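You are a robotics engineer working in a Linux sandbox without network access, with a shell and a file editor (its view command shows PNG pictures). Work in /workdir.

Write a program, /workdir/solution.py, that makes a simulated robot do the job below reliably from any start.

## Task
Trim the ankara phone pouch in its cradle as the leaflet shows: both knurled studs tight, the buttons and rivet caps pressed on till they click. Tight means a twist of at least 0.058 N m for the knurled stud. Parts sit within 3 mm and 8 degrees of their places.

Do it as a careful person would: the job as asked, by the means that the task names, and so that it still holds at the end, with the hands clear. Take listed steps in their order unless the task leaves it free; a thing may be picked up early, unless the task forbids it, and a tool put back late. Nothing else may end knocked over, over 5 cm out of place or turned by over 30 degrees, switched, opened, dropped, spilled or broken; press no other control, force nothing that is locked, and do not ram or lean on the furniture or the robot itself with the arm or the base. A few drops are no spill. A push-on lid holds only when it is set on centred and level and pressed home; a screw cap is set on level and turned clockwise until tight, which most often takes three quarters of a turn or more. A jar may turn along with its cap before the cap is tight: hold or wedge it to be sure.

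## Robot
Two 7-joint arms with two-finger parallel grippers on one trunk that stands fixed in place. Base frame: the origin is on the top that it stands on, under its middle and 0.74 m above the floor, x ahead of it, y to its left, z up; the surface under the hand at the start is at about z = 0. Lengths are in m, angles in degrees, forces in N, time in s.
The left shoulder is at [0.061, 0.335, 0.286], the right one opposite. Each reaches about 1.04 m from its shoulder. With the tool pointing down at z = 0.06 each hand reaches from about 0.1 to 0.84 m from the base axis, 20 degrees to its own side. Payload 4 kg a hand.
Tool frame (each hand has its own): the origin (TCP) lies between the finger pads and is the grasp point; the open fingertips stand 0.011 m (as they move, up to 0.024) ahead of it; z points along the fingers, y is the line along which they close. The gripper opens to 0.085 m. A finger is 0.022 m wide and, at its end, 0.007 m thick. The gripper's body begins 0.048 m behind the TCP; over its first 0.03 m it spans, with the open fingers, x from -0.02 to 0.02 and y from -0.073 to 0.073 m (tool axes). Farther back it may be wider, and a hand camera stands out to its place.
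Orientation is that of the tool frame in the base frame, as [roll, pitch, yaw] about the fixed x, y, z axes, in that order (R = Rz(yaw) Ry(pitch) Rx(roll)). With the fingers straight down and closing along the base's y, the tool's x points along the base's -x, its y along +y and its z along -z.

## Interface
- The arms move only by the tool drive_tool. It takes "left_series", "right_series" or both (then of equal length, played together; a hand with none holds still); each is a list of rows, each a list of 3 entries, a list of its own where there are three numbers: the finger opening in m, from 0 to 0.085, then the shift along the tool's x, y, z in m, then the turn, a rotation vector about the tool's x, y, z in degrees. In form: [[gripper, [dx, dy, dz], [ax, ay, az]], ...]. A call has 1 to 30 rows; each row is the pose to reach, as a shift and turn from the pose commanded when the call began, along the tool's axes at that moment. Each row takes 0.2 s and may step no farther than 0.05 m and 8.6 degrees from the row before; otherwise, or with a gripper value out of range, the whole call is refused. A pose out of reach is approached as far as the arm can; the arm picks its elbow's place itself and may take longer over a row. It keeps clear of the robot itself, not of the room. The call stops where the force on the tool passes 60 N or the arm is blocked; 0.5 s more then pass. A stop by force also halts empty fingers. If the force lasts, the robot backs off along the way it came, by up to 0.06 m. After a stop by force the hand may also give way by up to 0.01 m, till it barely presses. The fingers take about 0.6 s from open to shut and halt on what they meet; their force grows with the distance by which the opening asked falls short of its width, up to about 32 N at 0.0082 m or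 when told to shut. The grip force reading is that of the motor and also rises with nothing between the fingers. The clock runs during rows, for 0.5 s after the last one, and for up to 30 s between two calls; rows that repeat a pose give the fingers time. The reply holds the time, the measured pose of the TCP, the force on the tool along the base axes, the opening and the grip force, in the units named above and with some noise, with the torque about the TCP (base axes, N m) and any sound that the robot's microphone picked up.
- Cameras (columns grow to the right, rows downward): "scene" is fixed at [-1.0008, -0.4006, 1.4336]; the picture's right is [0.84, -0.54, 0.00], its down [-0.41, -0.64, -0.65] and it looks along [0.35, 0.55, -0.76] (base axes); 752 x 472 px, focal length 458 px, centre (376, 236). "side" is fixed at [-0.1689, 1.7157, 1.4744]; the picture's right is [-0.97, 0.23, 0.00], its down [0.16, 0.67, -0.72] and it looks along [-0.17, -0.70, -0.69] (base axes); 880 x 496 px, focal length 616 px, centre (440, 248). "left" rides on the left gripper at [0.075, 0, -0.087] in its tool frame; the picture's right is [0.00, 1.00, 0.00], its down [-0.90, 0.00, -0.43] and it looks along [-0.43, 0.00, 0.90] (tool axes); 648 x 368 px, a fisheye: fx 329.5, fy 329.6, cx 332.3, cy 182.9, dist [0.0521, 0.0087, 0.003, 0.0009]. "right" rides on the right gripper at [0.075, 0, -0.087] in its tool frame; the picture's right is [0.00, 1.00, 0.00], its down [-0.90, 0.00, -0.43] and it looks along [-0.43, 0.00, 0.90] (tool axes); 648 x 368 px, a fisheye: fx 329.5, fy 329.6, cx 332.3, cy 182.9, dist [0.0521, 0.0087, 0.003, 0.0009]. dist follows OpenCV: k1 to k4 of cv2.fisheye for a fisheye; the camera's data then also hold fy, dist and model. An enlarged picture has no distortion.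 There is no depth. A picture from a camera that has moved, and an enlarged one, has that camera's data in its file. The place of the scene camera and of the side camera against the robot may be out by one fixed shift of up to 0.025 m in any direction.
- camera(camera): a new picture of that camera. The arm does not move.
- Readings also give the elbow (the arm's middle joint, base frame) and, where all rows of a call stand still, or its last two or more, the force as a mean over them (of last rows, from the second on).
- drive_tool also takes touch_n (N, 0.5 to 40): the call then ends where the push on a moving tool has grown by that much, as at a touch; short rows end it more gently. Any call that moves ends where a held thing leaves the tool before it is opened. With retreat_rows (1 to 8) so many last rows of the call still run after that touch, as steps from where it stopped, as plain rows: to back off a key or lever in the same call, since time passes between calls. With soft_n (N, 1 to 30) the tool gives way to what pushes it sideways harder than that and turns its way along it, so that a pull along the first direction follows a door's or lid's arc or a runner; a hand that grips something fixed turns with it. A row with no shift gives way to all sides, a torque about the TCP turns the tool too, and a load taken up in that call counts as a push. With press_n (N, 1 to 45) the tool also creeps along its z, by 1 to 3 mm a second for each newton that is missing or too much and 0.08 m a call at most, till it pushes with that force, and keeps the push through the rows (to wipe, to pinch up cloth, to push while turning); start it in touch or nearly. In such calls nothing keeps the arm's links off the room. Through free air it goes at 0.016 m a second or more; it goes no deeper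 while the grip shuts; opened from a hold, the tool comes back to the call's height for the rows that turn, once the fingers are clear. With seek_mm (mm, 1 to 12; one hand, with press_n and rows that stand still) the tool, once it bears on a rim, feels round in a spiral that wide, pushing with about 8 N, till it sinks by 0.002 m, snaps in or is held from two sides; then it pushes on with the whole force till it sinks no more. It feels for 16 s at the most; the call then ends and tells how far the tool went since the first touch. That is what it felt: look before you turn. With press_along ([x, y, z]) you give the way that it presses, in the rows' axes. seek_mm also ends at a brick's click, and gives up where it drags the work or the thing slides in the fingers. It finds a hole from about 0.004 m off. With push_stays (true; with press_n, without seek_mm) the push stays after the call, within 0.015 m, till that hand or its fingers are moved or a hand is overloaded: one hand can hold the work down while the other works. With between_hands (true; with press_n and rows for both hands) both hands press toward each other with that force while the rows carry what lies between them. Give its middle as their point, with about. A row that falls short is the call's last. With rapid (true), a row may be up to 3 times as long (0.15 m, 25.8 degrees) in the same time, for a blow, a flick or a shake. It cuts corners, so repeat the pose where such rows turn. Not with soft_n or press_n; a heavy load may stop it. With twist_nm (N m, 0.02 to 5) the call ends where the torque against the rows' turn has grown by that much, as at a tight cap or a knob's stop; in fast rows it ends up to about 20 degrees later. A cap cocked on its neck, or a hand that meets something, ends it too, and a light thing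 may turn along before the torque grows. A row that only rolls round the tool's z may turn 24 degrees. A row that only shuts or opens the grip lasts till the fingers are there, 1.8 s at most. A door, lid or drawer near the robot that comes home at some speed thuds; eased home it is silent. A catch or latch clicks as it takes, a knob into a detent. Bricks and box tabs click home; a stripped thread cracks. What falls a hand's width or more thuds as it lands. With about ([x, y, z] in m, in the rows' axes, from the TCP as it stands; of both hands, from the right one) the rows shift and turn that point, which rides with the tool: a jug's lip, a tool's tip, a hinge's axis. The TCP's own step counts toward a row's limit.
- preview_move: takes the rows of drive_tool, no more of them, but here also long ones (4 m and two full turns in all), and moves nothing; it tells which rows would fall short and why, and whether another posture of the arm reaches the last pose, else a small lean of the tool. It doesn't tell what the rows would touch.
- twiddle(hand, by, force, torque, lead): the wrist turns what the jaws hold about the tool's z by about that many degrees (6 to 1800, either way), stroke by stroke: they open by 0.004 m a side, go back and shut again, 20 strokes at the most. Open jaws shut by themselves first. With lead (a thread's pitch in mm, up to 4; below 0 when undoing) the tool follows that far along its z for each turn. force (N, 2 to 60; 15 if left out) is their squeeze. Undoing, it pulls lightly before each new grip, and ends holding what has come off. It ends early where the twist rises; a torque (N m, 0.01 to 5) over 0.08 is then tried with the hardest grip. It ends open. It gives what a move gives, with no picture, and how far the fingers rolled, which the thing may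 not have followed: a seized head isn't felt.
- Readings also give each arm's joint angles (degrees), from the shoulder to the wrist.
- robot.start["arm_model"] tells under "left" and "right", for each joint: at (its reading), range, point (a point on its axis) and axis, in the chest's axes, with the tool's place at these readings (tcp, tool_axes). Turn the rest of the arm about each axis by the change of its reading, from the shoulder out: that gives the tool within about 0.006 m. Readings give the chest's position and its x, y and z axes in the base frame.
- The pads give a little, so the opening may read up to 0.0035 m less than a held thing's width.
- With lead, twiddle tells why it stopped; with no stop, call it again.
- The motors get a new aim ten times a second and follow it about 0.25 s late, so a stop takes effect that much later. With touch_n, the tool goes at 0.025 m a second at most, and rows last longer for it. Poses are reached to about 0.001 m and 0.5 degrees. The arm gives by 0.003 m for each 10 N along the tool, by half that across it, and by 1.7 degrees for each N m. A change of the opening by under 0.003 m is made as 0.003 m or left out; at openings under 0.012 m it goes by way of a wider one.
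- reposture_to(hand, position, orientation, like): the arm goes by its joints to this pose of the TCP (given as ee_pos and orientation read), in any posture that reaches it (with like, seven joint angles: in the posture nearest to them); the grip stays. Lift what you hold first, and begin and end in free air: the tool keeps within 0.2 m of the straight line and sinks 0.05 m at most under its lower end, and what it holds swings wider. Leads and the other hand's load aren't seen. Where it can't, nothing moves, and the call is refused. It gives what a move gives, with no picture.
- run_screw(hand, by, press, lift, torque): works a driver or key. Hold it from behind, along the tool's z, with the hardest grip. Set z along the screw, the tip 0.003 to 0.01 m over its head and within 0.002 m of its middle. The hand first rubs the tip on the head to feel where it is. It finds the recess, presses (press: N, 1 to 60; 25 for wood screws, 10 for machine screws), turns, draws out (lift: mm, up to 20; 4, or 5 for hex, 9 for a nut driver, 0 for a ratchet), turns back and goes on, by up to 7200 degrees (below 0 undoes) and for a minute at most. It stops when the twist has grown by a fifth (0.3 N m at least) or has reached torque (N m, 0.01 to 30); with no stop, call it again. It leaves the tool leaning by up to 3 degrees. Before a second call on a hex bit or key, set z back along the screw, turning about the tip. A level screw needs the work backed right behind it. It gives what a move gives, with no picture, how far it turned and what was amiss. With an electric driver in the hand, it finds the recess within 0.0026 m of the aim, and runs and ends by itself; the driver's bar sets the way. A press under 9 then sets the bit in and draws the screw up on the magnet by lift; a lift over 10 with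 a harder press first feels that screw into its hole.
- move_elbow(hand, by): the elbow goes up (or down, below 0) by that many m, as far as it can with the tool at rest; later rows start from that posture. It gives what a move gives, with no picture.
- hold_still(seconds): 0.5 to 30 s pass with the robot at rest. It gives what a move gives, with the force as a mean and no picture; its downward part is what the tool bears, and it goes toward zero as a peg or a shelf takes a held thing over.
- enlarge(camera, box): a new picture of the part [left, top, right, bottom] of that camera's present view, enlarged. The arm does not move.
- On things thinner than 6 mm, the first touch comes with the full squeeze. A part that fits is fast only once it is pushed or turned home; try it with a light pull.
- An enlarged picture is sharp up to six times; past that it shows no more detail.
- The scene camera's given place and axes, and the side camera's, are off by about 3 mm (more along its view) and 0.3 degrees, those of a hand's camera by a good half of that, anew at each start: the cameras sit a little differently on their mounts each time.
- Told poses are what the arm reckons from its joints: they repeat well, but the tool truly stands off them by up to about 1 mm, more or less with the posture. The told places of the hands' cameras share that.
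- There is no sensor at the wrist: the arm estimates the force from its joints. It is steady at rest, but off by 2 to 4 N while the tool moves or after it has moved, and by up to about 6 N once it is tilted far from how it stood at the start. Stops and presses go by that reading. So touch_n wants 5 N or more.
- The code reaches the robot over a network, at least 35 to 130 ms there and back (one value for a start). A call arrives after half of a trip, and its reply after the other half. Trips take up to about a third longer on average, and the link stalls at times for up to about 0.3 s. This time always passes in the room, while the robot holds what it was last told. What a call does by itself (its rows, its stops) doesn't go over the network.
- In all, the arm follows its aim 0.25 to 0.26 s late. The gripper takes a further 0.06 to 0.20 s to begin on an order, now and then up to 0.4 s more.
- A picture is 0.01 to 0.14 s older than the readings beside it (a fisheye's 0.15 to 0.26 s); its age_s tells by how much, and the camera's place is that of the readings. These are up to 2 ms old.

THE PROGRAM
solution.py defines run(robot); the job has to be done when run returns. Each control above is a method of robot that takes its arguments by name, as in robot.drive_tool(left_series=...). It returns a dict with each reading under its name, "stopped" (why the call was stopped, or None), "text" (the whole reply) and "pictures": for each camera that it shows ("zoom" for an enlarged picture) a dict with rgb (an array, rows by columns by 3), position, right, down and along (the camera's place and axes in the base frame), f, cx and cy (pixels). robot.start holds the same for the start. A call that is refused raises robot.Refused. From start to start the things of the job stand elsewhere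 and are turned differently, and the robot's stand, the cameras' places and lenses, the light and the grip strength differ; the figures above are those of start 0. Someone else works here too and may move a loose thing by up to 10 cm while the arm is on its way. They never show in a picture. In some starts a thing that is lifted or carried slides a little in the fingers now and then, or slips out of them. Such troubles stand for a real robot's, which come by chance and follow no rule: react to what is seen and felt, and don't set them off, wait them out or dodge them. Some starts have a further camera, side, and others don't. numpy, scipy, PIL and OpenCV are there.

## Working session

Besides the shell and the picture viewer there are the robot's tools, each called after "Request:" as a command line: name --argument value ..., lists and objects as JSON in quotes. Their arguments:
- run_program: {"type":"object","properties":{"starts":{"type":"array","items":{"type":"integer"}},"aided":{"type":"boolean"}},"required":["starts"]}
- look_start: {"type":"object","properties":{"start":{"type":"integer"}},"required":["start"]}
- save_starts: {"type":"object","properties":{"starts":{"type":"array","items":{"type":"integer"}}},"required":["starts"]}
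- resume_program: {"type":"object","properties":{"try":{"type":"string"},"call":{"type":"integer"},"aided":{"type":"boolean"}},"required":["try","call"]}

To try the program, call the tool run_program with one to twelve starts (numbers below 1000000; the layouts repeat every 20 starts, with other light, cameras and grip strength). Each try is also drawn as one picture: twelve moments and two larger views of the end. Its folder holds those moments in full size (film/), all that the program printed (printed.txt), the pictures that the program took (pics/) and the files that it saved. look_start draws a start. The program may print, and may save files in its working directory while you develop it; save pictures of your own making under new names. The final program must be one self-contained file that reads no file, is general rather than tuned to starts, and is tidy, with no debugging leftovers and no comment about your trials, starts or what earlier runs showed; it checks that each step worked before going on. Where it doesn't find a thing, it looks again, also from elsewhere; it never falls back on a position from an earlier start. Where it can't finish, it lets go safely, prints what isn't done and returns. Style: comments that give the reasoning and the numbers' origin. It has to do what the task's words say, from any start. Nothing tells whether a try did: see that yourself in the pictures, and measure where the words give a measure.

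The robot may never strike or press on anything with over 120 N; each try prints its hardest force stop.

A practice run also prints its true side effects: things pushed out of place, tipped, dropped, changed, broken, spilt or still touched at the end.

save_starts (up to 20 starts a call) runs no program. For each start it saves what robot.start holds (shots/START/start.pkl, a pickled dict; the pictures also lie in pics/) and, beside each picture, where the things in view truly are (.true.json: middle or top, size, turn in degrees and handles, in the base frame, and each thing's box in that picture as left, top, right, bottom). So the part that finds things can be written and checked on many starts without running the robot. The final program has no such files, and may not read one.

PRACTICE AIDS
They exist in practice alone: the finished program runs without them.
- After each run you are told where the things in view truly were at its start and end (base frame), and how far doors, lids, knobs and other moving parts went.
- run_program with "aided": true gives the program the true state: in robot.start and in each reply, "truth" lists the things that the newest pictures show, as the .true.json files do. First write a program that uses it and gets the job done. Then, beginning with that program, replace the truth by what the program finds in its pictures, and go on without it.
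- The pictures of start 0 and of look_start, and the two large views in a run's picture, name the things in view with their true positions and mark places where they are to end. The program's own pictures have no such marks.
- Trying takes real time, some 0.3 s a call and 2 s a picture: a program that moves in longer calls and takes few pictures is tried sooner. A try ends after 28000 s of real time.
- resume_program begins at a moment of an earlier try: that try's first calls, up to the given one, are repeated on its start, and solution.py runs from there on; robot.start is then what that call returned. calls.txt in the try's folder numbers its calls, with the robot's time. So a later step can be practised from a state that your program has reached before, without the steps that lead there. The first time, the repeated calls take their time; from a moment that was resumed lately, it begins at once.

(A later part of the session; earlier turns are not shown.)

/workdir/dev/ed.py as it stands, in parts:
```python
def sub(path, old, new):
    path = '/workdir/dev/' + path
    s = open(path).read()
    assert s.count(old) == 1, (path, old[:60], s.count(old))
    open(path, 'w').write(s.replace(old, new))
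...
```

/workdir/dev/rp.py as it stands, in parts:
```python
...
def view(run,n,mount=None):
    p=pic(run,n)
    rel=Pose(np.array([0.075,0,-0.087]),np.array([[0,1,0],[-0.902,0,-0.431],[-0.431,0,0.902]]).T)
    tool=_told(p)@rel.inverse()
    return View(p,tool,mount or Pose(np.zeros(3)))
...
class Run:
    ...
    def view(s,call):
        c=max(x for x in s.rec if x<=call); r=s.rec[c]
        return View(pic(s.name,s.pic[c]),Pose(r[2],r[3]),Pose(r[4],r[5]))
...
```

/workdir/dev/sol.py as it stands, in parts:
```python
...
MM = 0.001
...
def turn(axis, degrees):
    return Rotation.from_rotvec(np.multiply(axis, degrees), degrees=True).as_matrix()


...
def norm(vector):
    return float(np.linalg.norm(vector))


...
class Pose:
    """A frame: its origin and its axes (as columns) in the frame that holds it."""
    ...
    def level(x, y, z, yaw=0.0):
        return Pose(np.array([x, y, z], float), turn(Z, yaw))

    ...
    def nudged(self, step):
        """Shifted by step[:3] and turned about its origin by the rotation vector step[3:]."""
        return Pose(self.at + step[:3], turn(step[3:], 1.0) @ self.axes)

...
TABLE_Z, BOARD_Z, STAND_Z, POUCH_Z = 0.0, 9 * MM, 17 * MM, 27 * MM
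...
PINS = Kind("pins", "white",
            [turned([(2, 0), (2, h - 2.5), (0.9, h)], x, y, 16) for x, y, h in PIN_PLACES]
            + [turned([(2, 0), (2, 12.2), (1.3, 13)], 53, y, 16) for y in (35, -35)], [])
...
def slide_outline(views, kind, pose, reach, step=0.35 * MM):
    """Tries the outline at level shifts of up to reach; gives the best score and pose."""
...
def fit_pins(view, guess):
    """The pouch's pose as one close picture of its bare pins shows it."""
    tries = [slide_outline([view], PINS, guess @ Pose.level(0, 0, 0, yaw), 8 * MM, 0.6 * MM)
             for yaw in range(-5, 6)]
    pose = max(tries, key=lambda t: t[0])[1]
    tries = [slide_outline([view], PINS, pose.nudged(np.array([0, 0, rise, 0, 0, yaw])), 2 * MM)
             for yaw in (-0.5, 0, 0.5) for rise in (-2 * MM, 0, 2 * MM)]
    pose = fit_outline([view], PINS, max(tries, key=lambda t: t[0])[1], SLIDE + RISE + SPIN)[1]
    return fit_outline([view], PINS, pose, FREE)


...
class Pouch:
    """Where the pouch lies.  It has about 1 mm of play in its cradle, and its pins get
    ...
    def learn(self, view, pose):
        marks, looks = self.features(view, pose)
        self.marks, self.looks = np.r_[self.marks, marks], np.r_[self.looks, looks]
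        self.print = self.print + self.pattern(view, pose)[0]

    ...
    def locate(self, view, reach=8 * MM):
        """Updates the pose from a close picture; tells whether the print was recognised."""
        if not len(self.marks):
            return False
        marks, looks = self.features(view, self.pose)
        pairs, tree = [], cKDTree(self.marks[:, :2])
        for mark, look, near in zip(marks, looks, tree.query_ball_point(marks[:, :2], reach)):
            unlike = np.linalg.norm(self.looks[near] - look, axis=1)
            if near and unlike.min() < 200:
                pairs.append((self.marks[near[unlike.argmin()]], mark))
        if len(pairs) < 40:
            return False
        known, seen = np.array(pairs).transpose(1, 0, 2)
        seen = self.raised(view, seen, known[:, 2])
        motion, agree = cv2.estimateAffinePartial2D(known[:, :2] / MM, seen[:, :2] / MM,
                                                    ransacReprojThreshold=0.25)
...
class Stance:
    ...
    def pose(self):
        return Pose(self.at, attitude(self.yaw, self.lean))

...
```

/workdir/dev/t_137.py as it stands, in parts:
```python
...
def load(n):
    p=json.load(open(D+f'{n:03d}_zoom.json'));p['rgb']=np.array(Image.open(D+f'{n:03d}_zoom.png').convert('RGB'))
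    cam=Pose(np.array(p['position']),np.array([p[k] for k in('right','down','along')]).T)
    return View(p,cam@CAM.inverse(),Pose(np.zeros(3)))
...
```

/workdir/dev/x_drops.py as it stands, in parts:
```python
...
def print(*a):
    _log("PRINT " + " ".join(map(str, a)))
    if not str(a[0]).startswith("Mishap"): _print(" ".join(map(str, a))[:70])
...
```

View /workdir/view/p137.png

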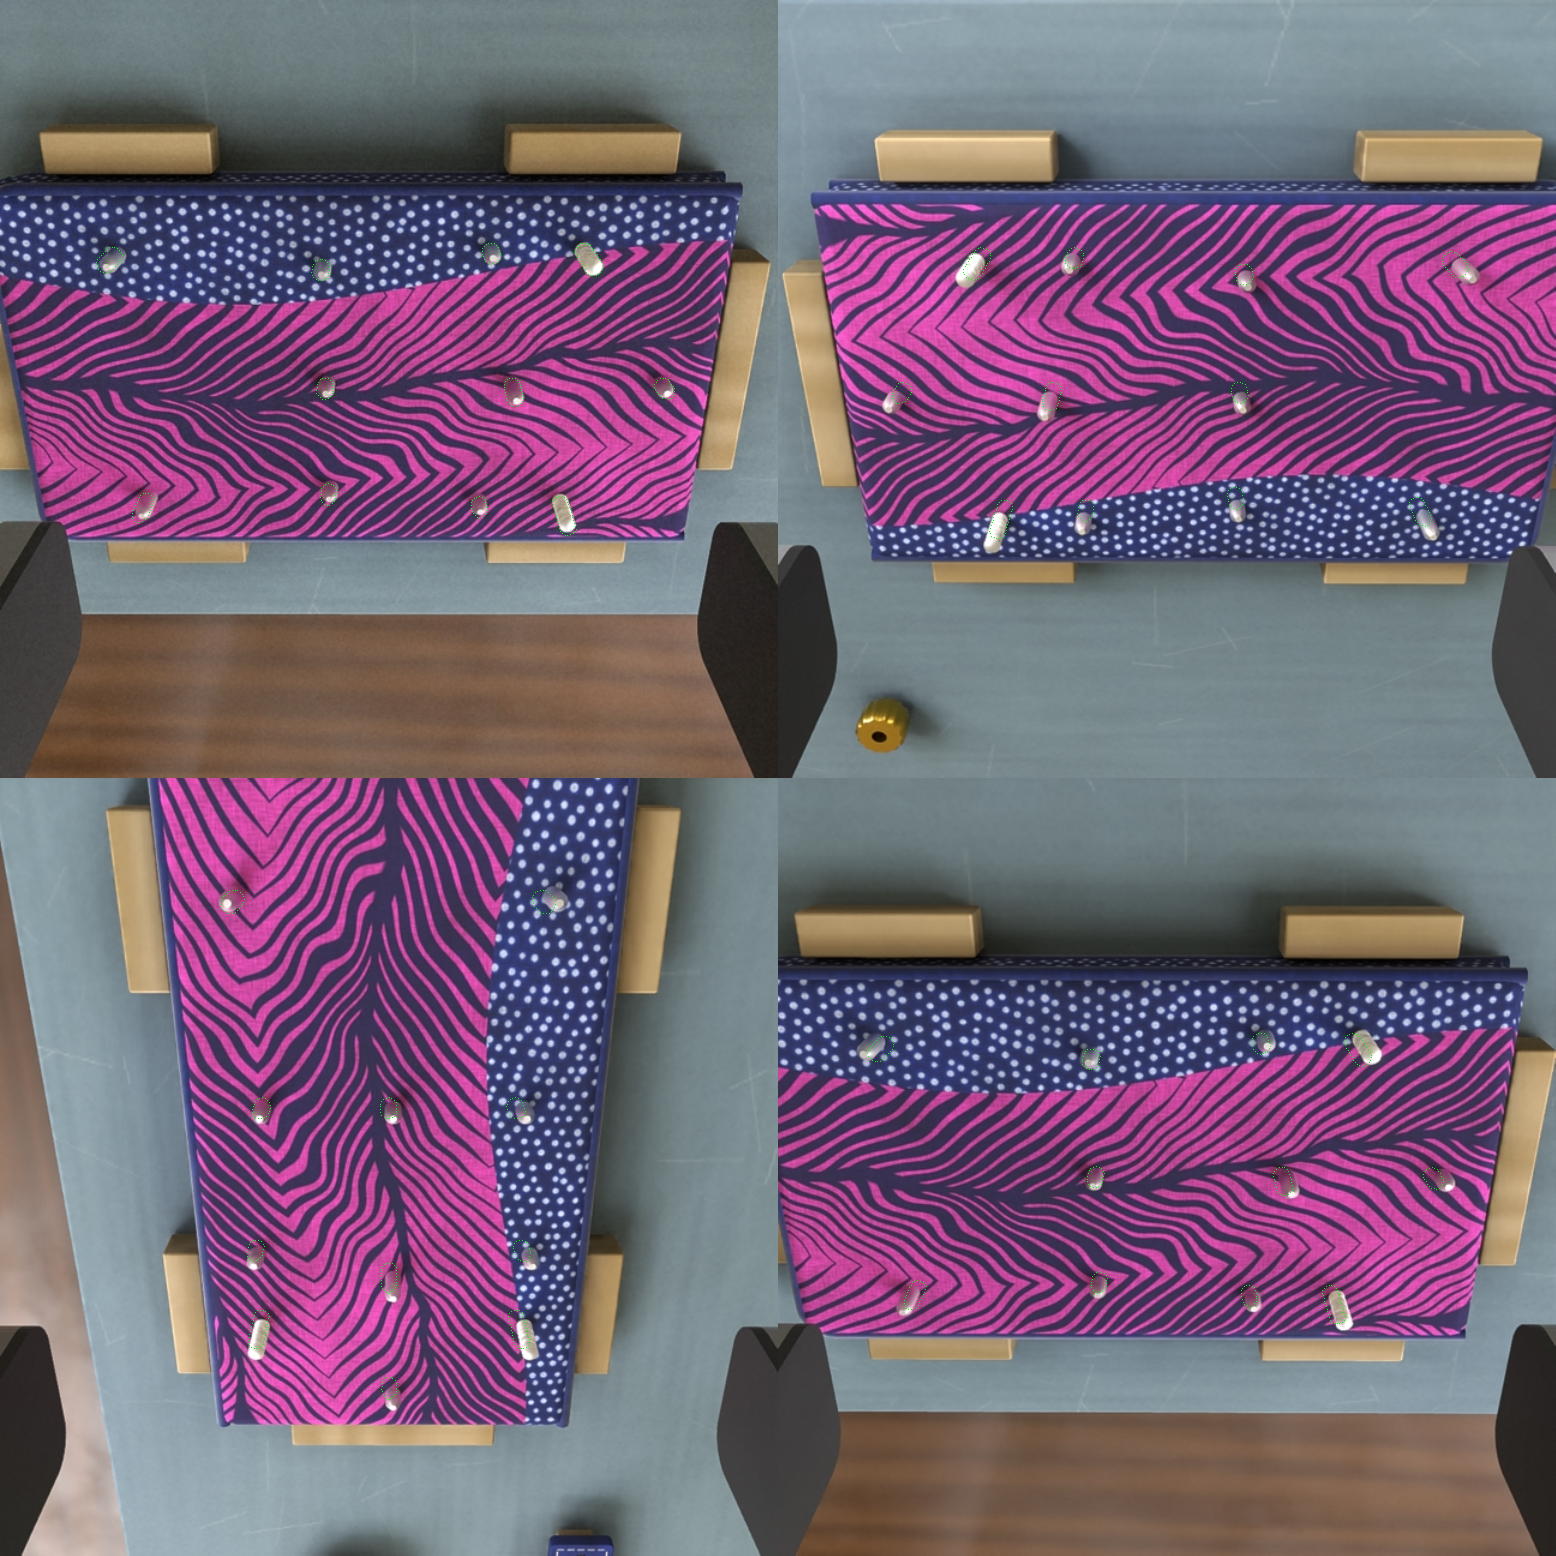

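```bash
cd /workdir && cat dev/ed.py; python3 - <<'E'
import sys;sys.path.insert(0,'dev')
from ed import sub
sub('src/30_pouch.py','''    tries = [slide_outline([view], PINS, guess @ Pose.level(0, 0, 0, yaw), 8 * MM, 0.6 * MM)
             for yaw in range(-5, 6)]
''','''    # The camera may sit some mm nearer or farther than told, and at 0.2 m each 3 mm of that move
    # the outer pins by 1 mm, so the distance is searched along with the turn.
    sight = (view.camera.at - guess.at) / norm(view.camera.at - guess.at)
    tries = [slide_outline([view], PINS, guess.nudged(np.r_[nearer * MM * sight, 0, 0, yaw]),
                           8 * MM, 0.6 * MM)
             for yaw in range(-5, 6) for nearer in range(-9, 10, 3)]
''')
E
cat dev/src/*.py > dev/sol.py; python3 dev/t_137.py; grep -n "POUCH_Z" dev/src/*; cat dev/src/40_hand.py | sed -n 1,273p
```

```text
def sub(path, old, new):
    path = '/workdir/dev/' + path
    s = open(path).read()
    assert s.count(old) == 1, (path, old[:60], s.count(old))
    open(path, 'w').write(s.replace(old, new))
def between(path, a, b, new):
    path = '/workdir/dev/' + path
    s = open(path).read()
    i = s.index(a); j = s.index(b, i) if b else len(s)
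    open(path, 'w').write(s[:i] + new + s[j:])
40 0.676 [301.55 199.95  25.08] -89.92 0.44
44 0.662 [300.65 200.1   24.84] -89.88 0.29
47 0.724 [301.08 200.99  25.03] -89.89 0.19
  all: misfit 0.07028484219860977 [ 0.78 -0.23 -2.06] [301.29 200.44  27.  ] -89.89792597988205 1.775540828704834
52 0.773 [300.25 200.34  34.66] -89.93 0.1
56 0.682 [302.24 202.27  34.57] -89.91 0.56
59 0.649 [304.15 200.03  34.2 ] -89.86 0.26
63 0.782 [300.38 200.36  34.48] -89.91 0.13
66 0.685 [302.27 202.13  34.62] -89.9 0.45
70 0.692 [303.92 200.03  34.21] -89.86 0.26
  all: misfit 0.10527894193650682 [-1.79 -0.01  7.14] [302.22 200.21  27.  ] -89.90294045419517 3.1582889556884766
110 0.676 [301.17 199.74  25.07] -89.88 0.46
114 0.648 [300.64 200.23  24.64] -89.88 0.36
117 0.76 [300.82 200.89  24.73] -89.91 0.23
  all: misfit 0.10763667496307712 [ 0.75 -0.13 -2.29] [301.06 200.3   27.  ] -89.9071129152086 1.5925250053405762
122 0.78 [300.42 200.32  34.62] -89.96 0.17
126 0.68 [302.71 202.24  34.72] -89.89 0.5
129 0.681 [303.93 200.28  34.41] -89.87 0.2
133 0.801 [300.45 200.62  34.4 ] -89.9 0.08
136 0.668 [302.37 202.32  34.73] -89.9 0.58
140 0.663 [304.06 200.35  34.26] -89.89 0.21
  all: misfit 0.13117223971718042 [-1.46 -0.2   7.3 ] [302.31 200.41  27.  ] -89.89273794571962 3.3955512046813965
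dev/src/10_parts.py:78:TABLE_Z, BOARD_Z, STAND_Z, POUCH_Z = 0.0, 9 * MM, 17 * MM, 27 * MM
dev/src/10_parts.py:79:LEVELS = TABLE_Z, BOARD_Z, STAND_Z, POUCH_Z, POUCH_Z + 4 * MM
dev/src/30_pouch.py:7:    table = grid(Pose.level(0.35, 0.1, POUCH_Z), 0.3, 0.55, 4 * MM)
dev/src/30_pouch.py:45:    start = Pose.level(*poses[0].at[:2], POUCH_Z, poses[0].yaw)
dev/src/30_pouch.py:153:        if abs(at[2] - POUCH_Z) > 4 * MM:
dev/src/60_job.py:240:        return Pose.level(*self.pouch.pose.at[:2], POUCH_Z, self.pouch.pose.yaw)
dev/src/60_job.py:442:        above = place.on(self.pouch.pose).at * [1, 1, 0] + (POUCH_Z + 0.085) * Z


# ------------------------------------------------------------------------------- hands

def attitude(yaw, lean):
    """Tool axes with the fingers down, leaning about the line along which they close.

    At yaw 0 the camera is on the robot's side; a lean above 0 tips the wrist away from it.
    """
    return turn(Z, yaw) @ turn(Y, lean) @ np.diag([-1.0, 1.0, -1.0])


def fingertip(gap):
    """How far the fingertips stand ahead of the TCP: they swing on links 57.5 mm long."""
    return math.sqrt(0.0575 ** 2 - (gap / 2 - 0.0055) ** 2) - 0.033


@dataclass
class Stance:
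    """A pose of the tool.  Its yaw is not wrapped, so it also tells how the wrist is wound."""
    at: np.ndarray
    yaw: float
    lean: float = 0.0

    @property
    def pose(self):
        return Pose(self.at, attitude(self.yaw, self.lean))

    def shifted(self, by):
        return Stance(self.at + by, self.yaw, self.lean)

    def raised(self, z):
        return Stance(np.array([*self.at[:2], z]), self.yaw, self.lean)

    def near(self, other, distance, degrees):
        return (norm(self.at - other.at) < distance
                and math.hypot(self.yaw - other.yaw, self.lean - other.lean) < degrees)

    def toward(self, goal, step, degrees):
        """Stances on the straight way to a goal, no farther apart than the two limits."""
        angle = math.hypot(goal.yaw - self.yaw, goal.lean - self.lean)
        count = max(1, math.ceil(norm(goal.at - self.at) / step), math.ceil(angle / degrees))
        return [Stance(self.at + (goal.at - self.at) * t, self.yaw + (goal.yaw - self.yaw) * t,
                       self.lean + (goal.lean - self.lean) * t)
                for t in np.arange(1, count + 1) / count]


@dataclass
class Load:
    """A part in the fingers: its pose in the tool's frame and its width between the pads."""
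    kind: Kind
    held: Pose
    width: float


class Hand:
    """One arm with its gripper and camera."""

    OPEN = 0.085

    def __init__(self, robot, side):
        self.robot, self.side, self.reply = robot, side, robot.start
        self.mount = Pose(np.zeros(3))
        self.fisheye = View(robot.start["pictures"][side], self.tool, self.mount)
        model = robot.start["arm_model"][side]
        self.shoulder = np.add(robot.start["chest position"], model["point"][1])
        self.roll_sense = np.sign(model["axis"][6][2])      # the two arms are mirror images
        self.gap, self.clicks = self.OPEN, 0
        self.load = None
        # The last joint turns 175 degrees either way, round about these yaws over the board.
        self.easy_yaw = -130.0 if side == "right" else -170.0
        self.resync()

    def read(self, name):
        return self.reply[f"{self.side}_{name}"]

    @property
    def tool(self):
        axes = Rotation.from_euler("xyz", self.read("orientation"), degrees=True).as_matrix()
        return Pose(np.array(self.read("ee_pos"), float), axes)

    @property
    def lowest(self):
        """The height of the fingertips' lower corner."""
        tip = fingertip(self.read("finger_gap"))
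        return self.tool.place([[-11 * MM, 0, tip], [11 * MM, 0, tip]])[:, 2].min()

    def resync(self):
        """Takes the measured pose for the commanded one, from which rows are counted."""
        self.aim = self.tool
        across, along = self.aim.axes[:, 1], self.aim.axes[:, 2]
        yaw = math.degrees(math.atan2(-across[0], across[1]))
        lean = math.degrees(math.atan2(-along @ turn(Z, yaw) @ X, -along[2]))
        # The last joint's reading tells which way round the wrist is wound.
        roll = self.roll_sense * self.read("joint angles")[6]
        excess = self.roll(Stance(self.aim.at, yaw, lean)) - roll
        self.stance = Stance(self.aim.at, yaw - 360 * round(excess / 360), lean)

    def wrist(self, stance):
        """The wrist's middle, 0.31 m behind the TCP, as seen from the shoulder."""
        return stance.pose.place(-0.3095 * Z) - self.shoulder

    def roll(self, stance):
        """About the angle that the last joint has at a stance."""
        x, y, _ = self.wrist(stance)
        return 180 + stance.yaw - math.degrees(math.atan2(y, x))

    def note(self, reply):
        self.reply = reply
        self.clicks += any(sound in str(reply.get("heard")) for sound in ("snap", "click"))
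        return reply["stopped"]

    def rows(self, stances):
        steps = [self.aim.inverse() @ stance.pose for stance in stances]
        return [[self.gap, step.at.tolist(),
                 Rotation.from_matrix(step.axes).as_rotvec(degrees=True).tolist()] for step in steps]

    def play(self, stances, **options):
        """Drives through the stances; gives the reason if the robot stopped on the way."""
        for first in range(0, len(stances), 30):
            batch = stances[first:first + 30]
            turning = any((s.yaw, s.lean) != (self.stance.yaw, self.stance.lean) for s in batch)
            stopped = self.note(self.robot.drive_tool(**{self.side + "_series": self.rows(batch)},
                                                      **options))
            if not stopped:
                self.stance, self.aim = batch[-1], batch[-1].pose
            elif turning:
                self.resync()
                return stopped
            else:
                self.stance = Stance(self.tool.at, self.stance.yaw, self.stance.lean)
                self.aim = self.stance.pose
                return stopped
        return None

    def move(self, *goals, step=0.04, rest=0):
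        """Goes through free air; rest rows at the end let the arm settle for a picture."""
        for _ in range(2):
            path = [self.stance]
            for goal in goals:
                if goal is goals[-1] or not goal.near(path[-1], 3 * MM, 0.1):
                    path += path[-1].toward(goal, step, 7.5)
            stopped = self.play(path[1:] + [path[-1]] * rest)
            if stopped:
                raise Trouble(f"the {self.side} arm stopped: {stopped}")
            error = self.tool.inverse() @ self.aim
            if norm(error.at) < 5 * MM and Rotation.from_matrix(error.axes).magnitude() < 0.05:
                return
            # Rows count from the commanded pose, which after a stop is known only to a degree;
            # over a long way that adds up, and a short second move makes it good.
            self.resync()
            goals = goals[-1:]
            if norm(self.read("wrist_force")) > 12:
                break
        raise Trouble(f"the {self.side} arm fell short of its aim")

    def settle(self, goal, offset=np.zeros(3), tolerance=0.4 * MM):
        """Brings a point that rides on the tool the last few mm to a goal, by the readings.

        The joints come to rest up to 1 mm off their aim.  About half of that stays from one
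        small step to the next, so half of it is made good each time.
        """
        for _ in range(5):
            x, y, z = goal - self.tool.place(offset)
            if math.hypot(x, y) < tolerance and abs(z) < 0.7 * MM:
                return
            self.move(self.stance.shifted([x / 2, y / 2, np.clip(z, -1.2 * MM, 1.2 * MM)]))

    def feel(self, way, step, force):
        """Goes along a way until it touches; tells whether it did."""
        goal = self.stance.shifted(way)
        return self.play(self.stance.toward(goal, step, 7.5), touch_n=force) is not None

    def sink(self, by, step=1.2 * MM, force=6):
        """Feels its way down.  Short rows keep the touch light."""
        return self.feel(-by * Z, step, force)

    def lift(self, by, step=0.01, rest=0):
        self.move(self.stance.shifted(by * Z), step=step, rest=rest)

    def push(self, force, seconds, way=np.zeros(3)):
        """Presses straight down, on the spot or along a level way, and then takes the load off:
        the arm has given 0.3 mm for each N."""
        shares = np.linspace(0, 1, round(seconds / 0.2))
        self.play([self.stance.shifted(share * way) for share in shares], press_n=force,
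                  press_along=(-Z @ self.aim.axes).tolist())
        self.stance = Stance(self.tool.at - 0.3 * MM * force * Z, self.stance.yaw, self.stance.lean)
        self.aim = self.stance.pose
        self.back_off(0.0)

    def back_off(self, by):
        """Rises out of a contact, and counts from where the tool then is."""
        goal = self.stance.raised(self.tool.at[2] + by)
        self.play(self.stance.toward(goal, 0.008, 7.5) + [goal])
        self.stance = Stance(self.tool.at, self.stance.yaw, self.stance.lean)
        self.aim = self.stance.pose

    def set_gap(self, gap):
        self.gap = float(np.clip(gap, 0.0, self.OPEN))
        self.play([self.stance] * 2)

    def holds_load(self):
        """The pads give up to 3.5 mm; empty fingers shut to the 5 mm less that is asked, and they
        stand wider if they have caught a pin as well.  A firm hold reads 9 N or more."""
        if not self.load:
            return False
        excess = (self.read("finger_gap") - self.load.width) / MM
        return -4 < excess < (3 if self.load.kind.flat else 2) and self.read("grasp_force") > 5

    def check_hold(self):
        if not self.holds_load():
            raise Trouble(f"the {self.load.kind.name} is not in the fingers")

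    def let_go(self):
        """Opens by 3 mm a side, which also fences in a part that would roll, and rises."""
        self.set_gap(self.load.width + 6 * MM if self.load else self.read("finger_gap") + 6 * MM)
        self.load = None
        self.back_off(0.02)

    def twiddle(self, **options):
        """Turns what the fingers hold, stroke by stroke; gives the reason if it ended early."""
        stopped = self.note(self.robot.twiddle(hand=self.side, **options))
        self.resync()
        return stopped

    def comfortable(self, stance):
        """Whether the wrist is well inside the 0.243 to 0.73 m from the shoulder that the elbow
        allows, and the last joint well inside its 175 degrees."""
        return 0.265 < norm(self.wrist(stance)) < 0.71 and abs(self.roll(stance)) < 155

    @property
    def contorted(self):
        """Reaching across the trunk can leave the shoulder bent over backward."""
        first, second, *_ = self.read("joint angles")
        return abs(first) > 140 or second < -15

    def unwind(self, stance):
        """Goes by the joints to a stance, in a posture like the one that the arm began in."""
        angles = Rotation.from_matrix(stance.pose.axes).as_euler("xyz", degrees=True)
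        self.note(self.robot.reposture_to(hand=self.side, position=stance.at.tolist(),
                                          orientation=angles.tolist(),
                                          like=list(self.robot.start[self.side + "_joint angles"])))
        self.resync()

    def reaches(self, goals):
        """Asks the robot whether it can go through these stances from where it is."""
        path = [self.stance]
        for goal in goals:
            path += path[-1].toward(goal, 1.0, 100.0)
        try:
            reply = self.robot.preview_move(**{self.side + "_series": self.rows(path[1:])})
        except self.robot.Refused:
            return False
        return "every row is in reach" in reply["text"]

    def picture(self):
        reply = self.robot.camera(camera=self.side)
        return View(reply["pictures"][self.side], self.tool, self.mount)

    def enlarge(self, box):
        reply = self.robot.enlarge(camera=self.side, box=[int(edge) for edge in box])
        return View(reply["pictures"]["zoom"], self.tool, self.mount)

    def look(self, point, radius):
        """An enlarged picture of what lies within a radius of a point."""
        self.fisheye.tool = self.tool
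        self.fisheye.remount(self.mount)
        size = np.array(self.fisheye.rgb.shape[1::-1])
        # A box of 108 px is enlarged six times; a smaller one would show no more.
        half = np.clip(radius * self.fisheye.scale(point), 54, 170)
        middle = np.clip(self.fisheye.project(point), 20, size - 20)
        extent = np.minimum(half, np.minimum(middle, size - middle))
        return self.enlarge([*(middle - extent), *(middle + extent)])
```

```bash
cd /workdir && for r in $(ls runs | cut -c1-3 | sort -u | tail -22); do n=$(ls -d runs/${r}_* | wc -l); d=$(ls -d runs/${r}_* | head -1); echo $r n=$n $(stat -c '%y' $d/solution.py | cut -c12-19) dir $(stat -c '%y' $d | cut -c12-19) calls $(cat runs/${r}_*/calls.txt | wc -l); done; for d in runs/037_*; do echo $d $(stat -c '%y %z' $d | cut -c12-19,48-56) $(stat -c '%z' $d/calls.txt | cut -c12-19); done; ls runs/037_start137/pics | grep png | tail -20 | tr '\n' ' '; grep -n "while " dev/src/*; grep -n "def candidates" -B32 -A32 dev/src/25_find.py
```

```text
015 n=12 02:55:29 dir 03:21:58 calls 8708
016 n=1 03:36:08 dir 03:37:33 calls 204
017 n=2 03:53:06 dir 04:26:51 calls 1502
018 n=10 04:32:50 dir 04:54:59 calls 5918
019 n=6 08:17:21 dir 08:51:28 calls 4639
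020 n=1 09:24:01 dir 09:27:12 calls 98
021 n=4 11:24:28 dir 12:11:07 calls 5498
022 n=4 14:34:01 dir 15:17:30 calls 6110
023 n=6 15:55:17 dir 16:19:02 calls 3566
024 n=8 16:40:50 dir 17:04:59 calls 4699
026 n=4 17:51:43 dir 18:28:59 calls 6683
027 n=4 19:04:34 dir 19:19:07 calls 2330
028 n=4 19:29:42 dir 19:52:04 calls 2835
029 n=3 19:56:20 dir 20:13:19 calls 1907
030 n=10 20:20:14 dir 20:49:43 calls 5975
031 n=1 20:54:36 dir 21:14:15 calls 389
032 n=10 21:15:31 dir 21:47:02 calls 6805
033 n=2 22:18:42 dir 22:47:35 calls 1456
034 n=6 00:25:15 dir 01:26:48 calls 11161
035 n=4 02:45:05 dir 03:23:30 calls 4870
036 n=10 03:32:20 dir 04:03:03 calls 6083
037 n=10 05:20:59 dir 05:56:15 calls 5969
runs/037_start130 05:56:1505:56:15. 05:56:15
runs/037_start131 05:56:4105:56:41. 05:56:41
runs/037_start132 05:58:4705:58:47. 05:58:47
runs/037_start133 05:57:0205:57:02. 05:57:02
runs/037_start134 06:05:1006:05:10. 06:05:10
runs/037_start135 06:00:2806:00:28. 06:00:28
runs/037_start136 05:55:0605:55:06. 05:55:06
runs/037_start137 05:30:4505:30:45. 05:30:45
runs/037_start138 05:55:3505:55:35. 05:55:35
runs/037_start139 05:56:3005:56:30. 05:56:30
230_zoom.png 231_zoom.png 234_left.png 235_zoom.png 236_zoom.png 240_zoom.png 243_zoom.png 246_zoom.png 251_zoom.png 254_zoom.png 257_zoom.png 261_zoom.png 264_zoom.png 267_zoom.png 271_right.png 272_zoom.png 273_zoom.png 276_right.png 277_zoom.png 278_zoom.png dev/src/30_pouch.py:40:    An error of the mount turns with the wrist while the pouch stays, so views at several
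dev/src/60_job.py:205:        while self.loose.get(kind) and not (found and found[-1][0] > 0):
21-        return ramp(-red, 0.35, 0.6)
22-    if colour == "orange":
23-        return ramp(red, 0.2, 0.35) * ramp(-blue, 0.4, 0.6) * ramp(red + 0.4 * blue, 0.0, 0.1)
24-    grey = 1 - ramp(np.hypot(red, blue + 0.06), 0.17, 0.3)
25-    around = cv2.medianBlur(smooth[..., 0], round(20 * MM / step) * 2 + 1)
26-    bright = ramp(log[..., 0] - np.log(around + 6.0), 0.05, 0.3)
27-    if colour == "white":
28-        return grey * bright
29-    # Chrome has no hue of its own, but it glitters where the board and shadows are smooth.
30-    detail = log[..., 0] - cv2.GaussianBlur(log[..., 0], (0, 0), 2 * MM / step)
31-    glitter = ramp(np.sqrt(cv2.GaussianBlur(detail ** 2, (0, 0), 1.5 * MM / step)), 0.012, 0.05)
32-    return ramp(cv2.GaussianBlur(grey, (0, 0), 1.5 * MM / step), 0.5, 0.9) * np.maximum(glitter, bright)
33-
34-
35-def stencil(corners, step, half):
36-    """A filter that gives the mean inside a convex outline less twice that of a belt round it."""
37-    mask = np.zeros((2 * half + 1,) * 2, np.uint8)
38-    hull = cv2.convexHull(np.round((corners[:, :2] / step + half) * 16).astype(np.int32))
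39-    cv2.fillConvexPoly(mask, hull, 1, shift=4)
40-    away = cv2.distanceTransform(1 - mask, cv2.DIST_L2, 3) * step
41-    belt = (away > 4 * MM) & (away < 10 * MM)
42-    return (mask / mask.sum() - 2 * belt / belt.sum()).astype(np.float32)
43-
44-
45-def match_shape(image, cloud, step, yaws):
46-    """For each pixel, the best response of a colour map to an outline, and the yaw of it."""
47-    half = int((np.hypot(cloud[:, 0], cloud[:, 1]).max() + 10 * MM) / step) + 1
48-    scores = np.array([cv2.filter2D(image, -1, stencil(cloud @ turn(Z, yaw).T, step, half),
49-                                    borderType=cv2.BORDER_REPLICATE) for yaw in yaws])
50-    return scores.max(0), np.asarray(yaws)[scores.argmax(0)]
51-
52-
53:def candidates(views, kind, points, count):
54-    """The likeliest places of a part on a grid of points, by colour and size: (score, pose)."""
55-    step = norm(points[0, 1] - points[0, 0])
56-    near = np.ones((int(12 * MM / step) | 1,) * 2)
57-    scores, yaws = [], []
58-    for view in views:
59-        rgb, shown = view.plan(points)
60-        # What is hidden may have any colour: else a corner of the band would pass for a strap.
61-        image = np.where(shown, colour_map(rgb, kind.colour, step), 0.5).astype(np.float32)
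62-        score, yaw = match_shape(image, kind.cloud, step, range(0, 180, 6) if kind.flat else [0])
63-        scores.append(np.maximum(score, 0))
64-        yaws.append(yaw)
65-    # Views from different sides put a tall part up to 6 mm apart, and brass that mirrors the
66-    # light has no colour in some of them, so the two best views nearby count.
67-    support = np.sort([cv2.dilate(score, near) for score in scores], axis=0)[-2:].mean(0)
68-    scores = np.array(scores)
69-    merit = 0.9 * support + 0.1 * scores.max(0)
70-    found = []
71-    for _ in range(count):
72-        best = np.unravel_index(merit.argmax(), merit.shape)
73-        if merit[best] < 0.12:
74-            break
75-        yaw = yaws[scores[:, best[0], best[1]].argmax()][best]
76-        found.append((float(merit[best]), Pose(points[best], turn(Z, yaw))))
77-        merit[np.linalg.norm(points - points[best], axis=-1) < 0.55 * kind.size[:2].sum()] = 0
78-    return found
79-
80-
81-def skyline(kind, pose, view):
82-    """Where a chrome part mirrors the horizon.  Its steep sides mirror the ground and hardly stand
83-    out from it, so this is the clearer edge."""
84-    sight = view.camera.at - pose.at
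85-    normals = (HORIZON + sight / norm(sight)) @ pose.axes
```

```bash
cd /workdir && cp dev/sol.py dev/sol_old.py && python3 - <<'E'
import sys;sys.path.insert(0,'dev')
from ed import sub
sub('src/30_pouch.py','''        for mark, look, near in zip(marks, looks, tree.query_ball_point(marks[:, :2], reach)):
''','''        for mark, look in zip(marks, looks):
            # One mark at a time: with a wide reach, the lists for all of them would fill gigabytes.
            near = tree.query_ball_point(mark[:2], reach, return_sorted=True)
''')
E
bash dev/build.sh && cat > dev/t_137c.py <<'E'
import sys,resource,time;sys.path.insert(0,'dev')
from t_137 import *
import importlib
M=importlib.import_module(sys.argv[1])
g=Pose.level(0.3012,0.2004,POUCH_Z,-89.9)
P=M.Pouch(g)
for n in (40,44,47,110,114,117): P.learn(load(n),g)
t=time.time();v=load(44)
for reach in (0.008,0.25):
    P.pose=g;ok=P.locate(v,reach)
    print(sys.argv[1],len(P.marks),reach,ok,(P.pose.at*1000).round(3),'MB',resource.getrusage(0).ru_maxrss//1024,round(time.time()-t,1))
E
timeout 50 python3 dev/t_137c.py sol_old & timeout 50 python3 dev/t_137c.py sol; wait; python3 -m pyflakes solution.py 2>/dev/null; diff solution.py dev/solution_v15.py
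```

```text
sol 14843 0.008 True [301.2 200.4  27. ] MB 212 0.4
sol 14843 0.25 True [301.2 200.4  27. ] MB 213 7.7
sol_old 14843 0.008 True [301.2 200.4  27. ] MB 217 0.4
sol_old 14843 0.25 True [301.2 200.4  27. ] MB 1803 8.6
708,713c708,709
<     # The camera may sit some mm nearer or farther than told, and at 0.2 m each 3 mm of that move
<     # the outer pins by 1 mm, so the distance is searched along with the turn.
<     sight = (view.camera.at - guess.at) / norm(view.camera.at - guess.at)
<     tries = [slide_outline([view], PINS, guess.nudged(np.r_[nearer * MM * sight, 0, 0, yaw]),
<                            8 * MM, 0.6 * MM)
<              for yaw in range(-5, 6) for nearer in range(-9, 10, 3)]
---
>     tries = [slide_outline([view], PINS, guess @ Pose.level(0, 0, 0, yaw), 8 * MM, 0.6 * MM)
>              for yaw in range(-5, 6)]
818,820c814
<         for mark, look in zip(marks, looks):
<             # One mark at a time: with a wide reach, the lists for all of them would fill gigabytes.
<             near = tree.query_ball_point(mark[:2], reach, return_sorted=True)
---
>         for mark, look, near in zip(marks, looks, tree.query_ball_point(marks[:, :2], reach)):
```

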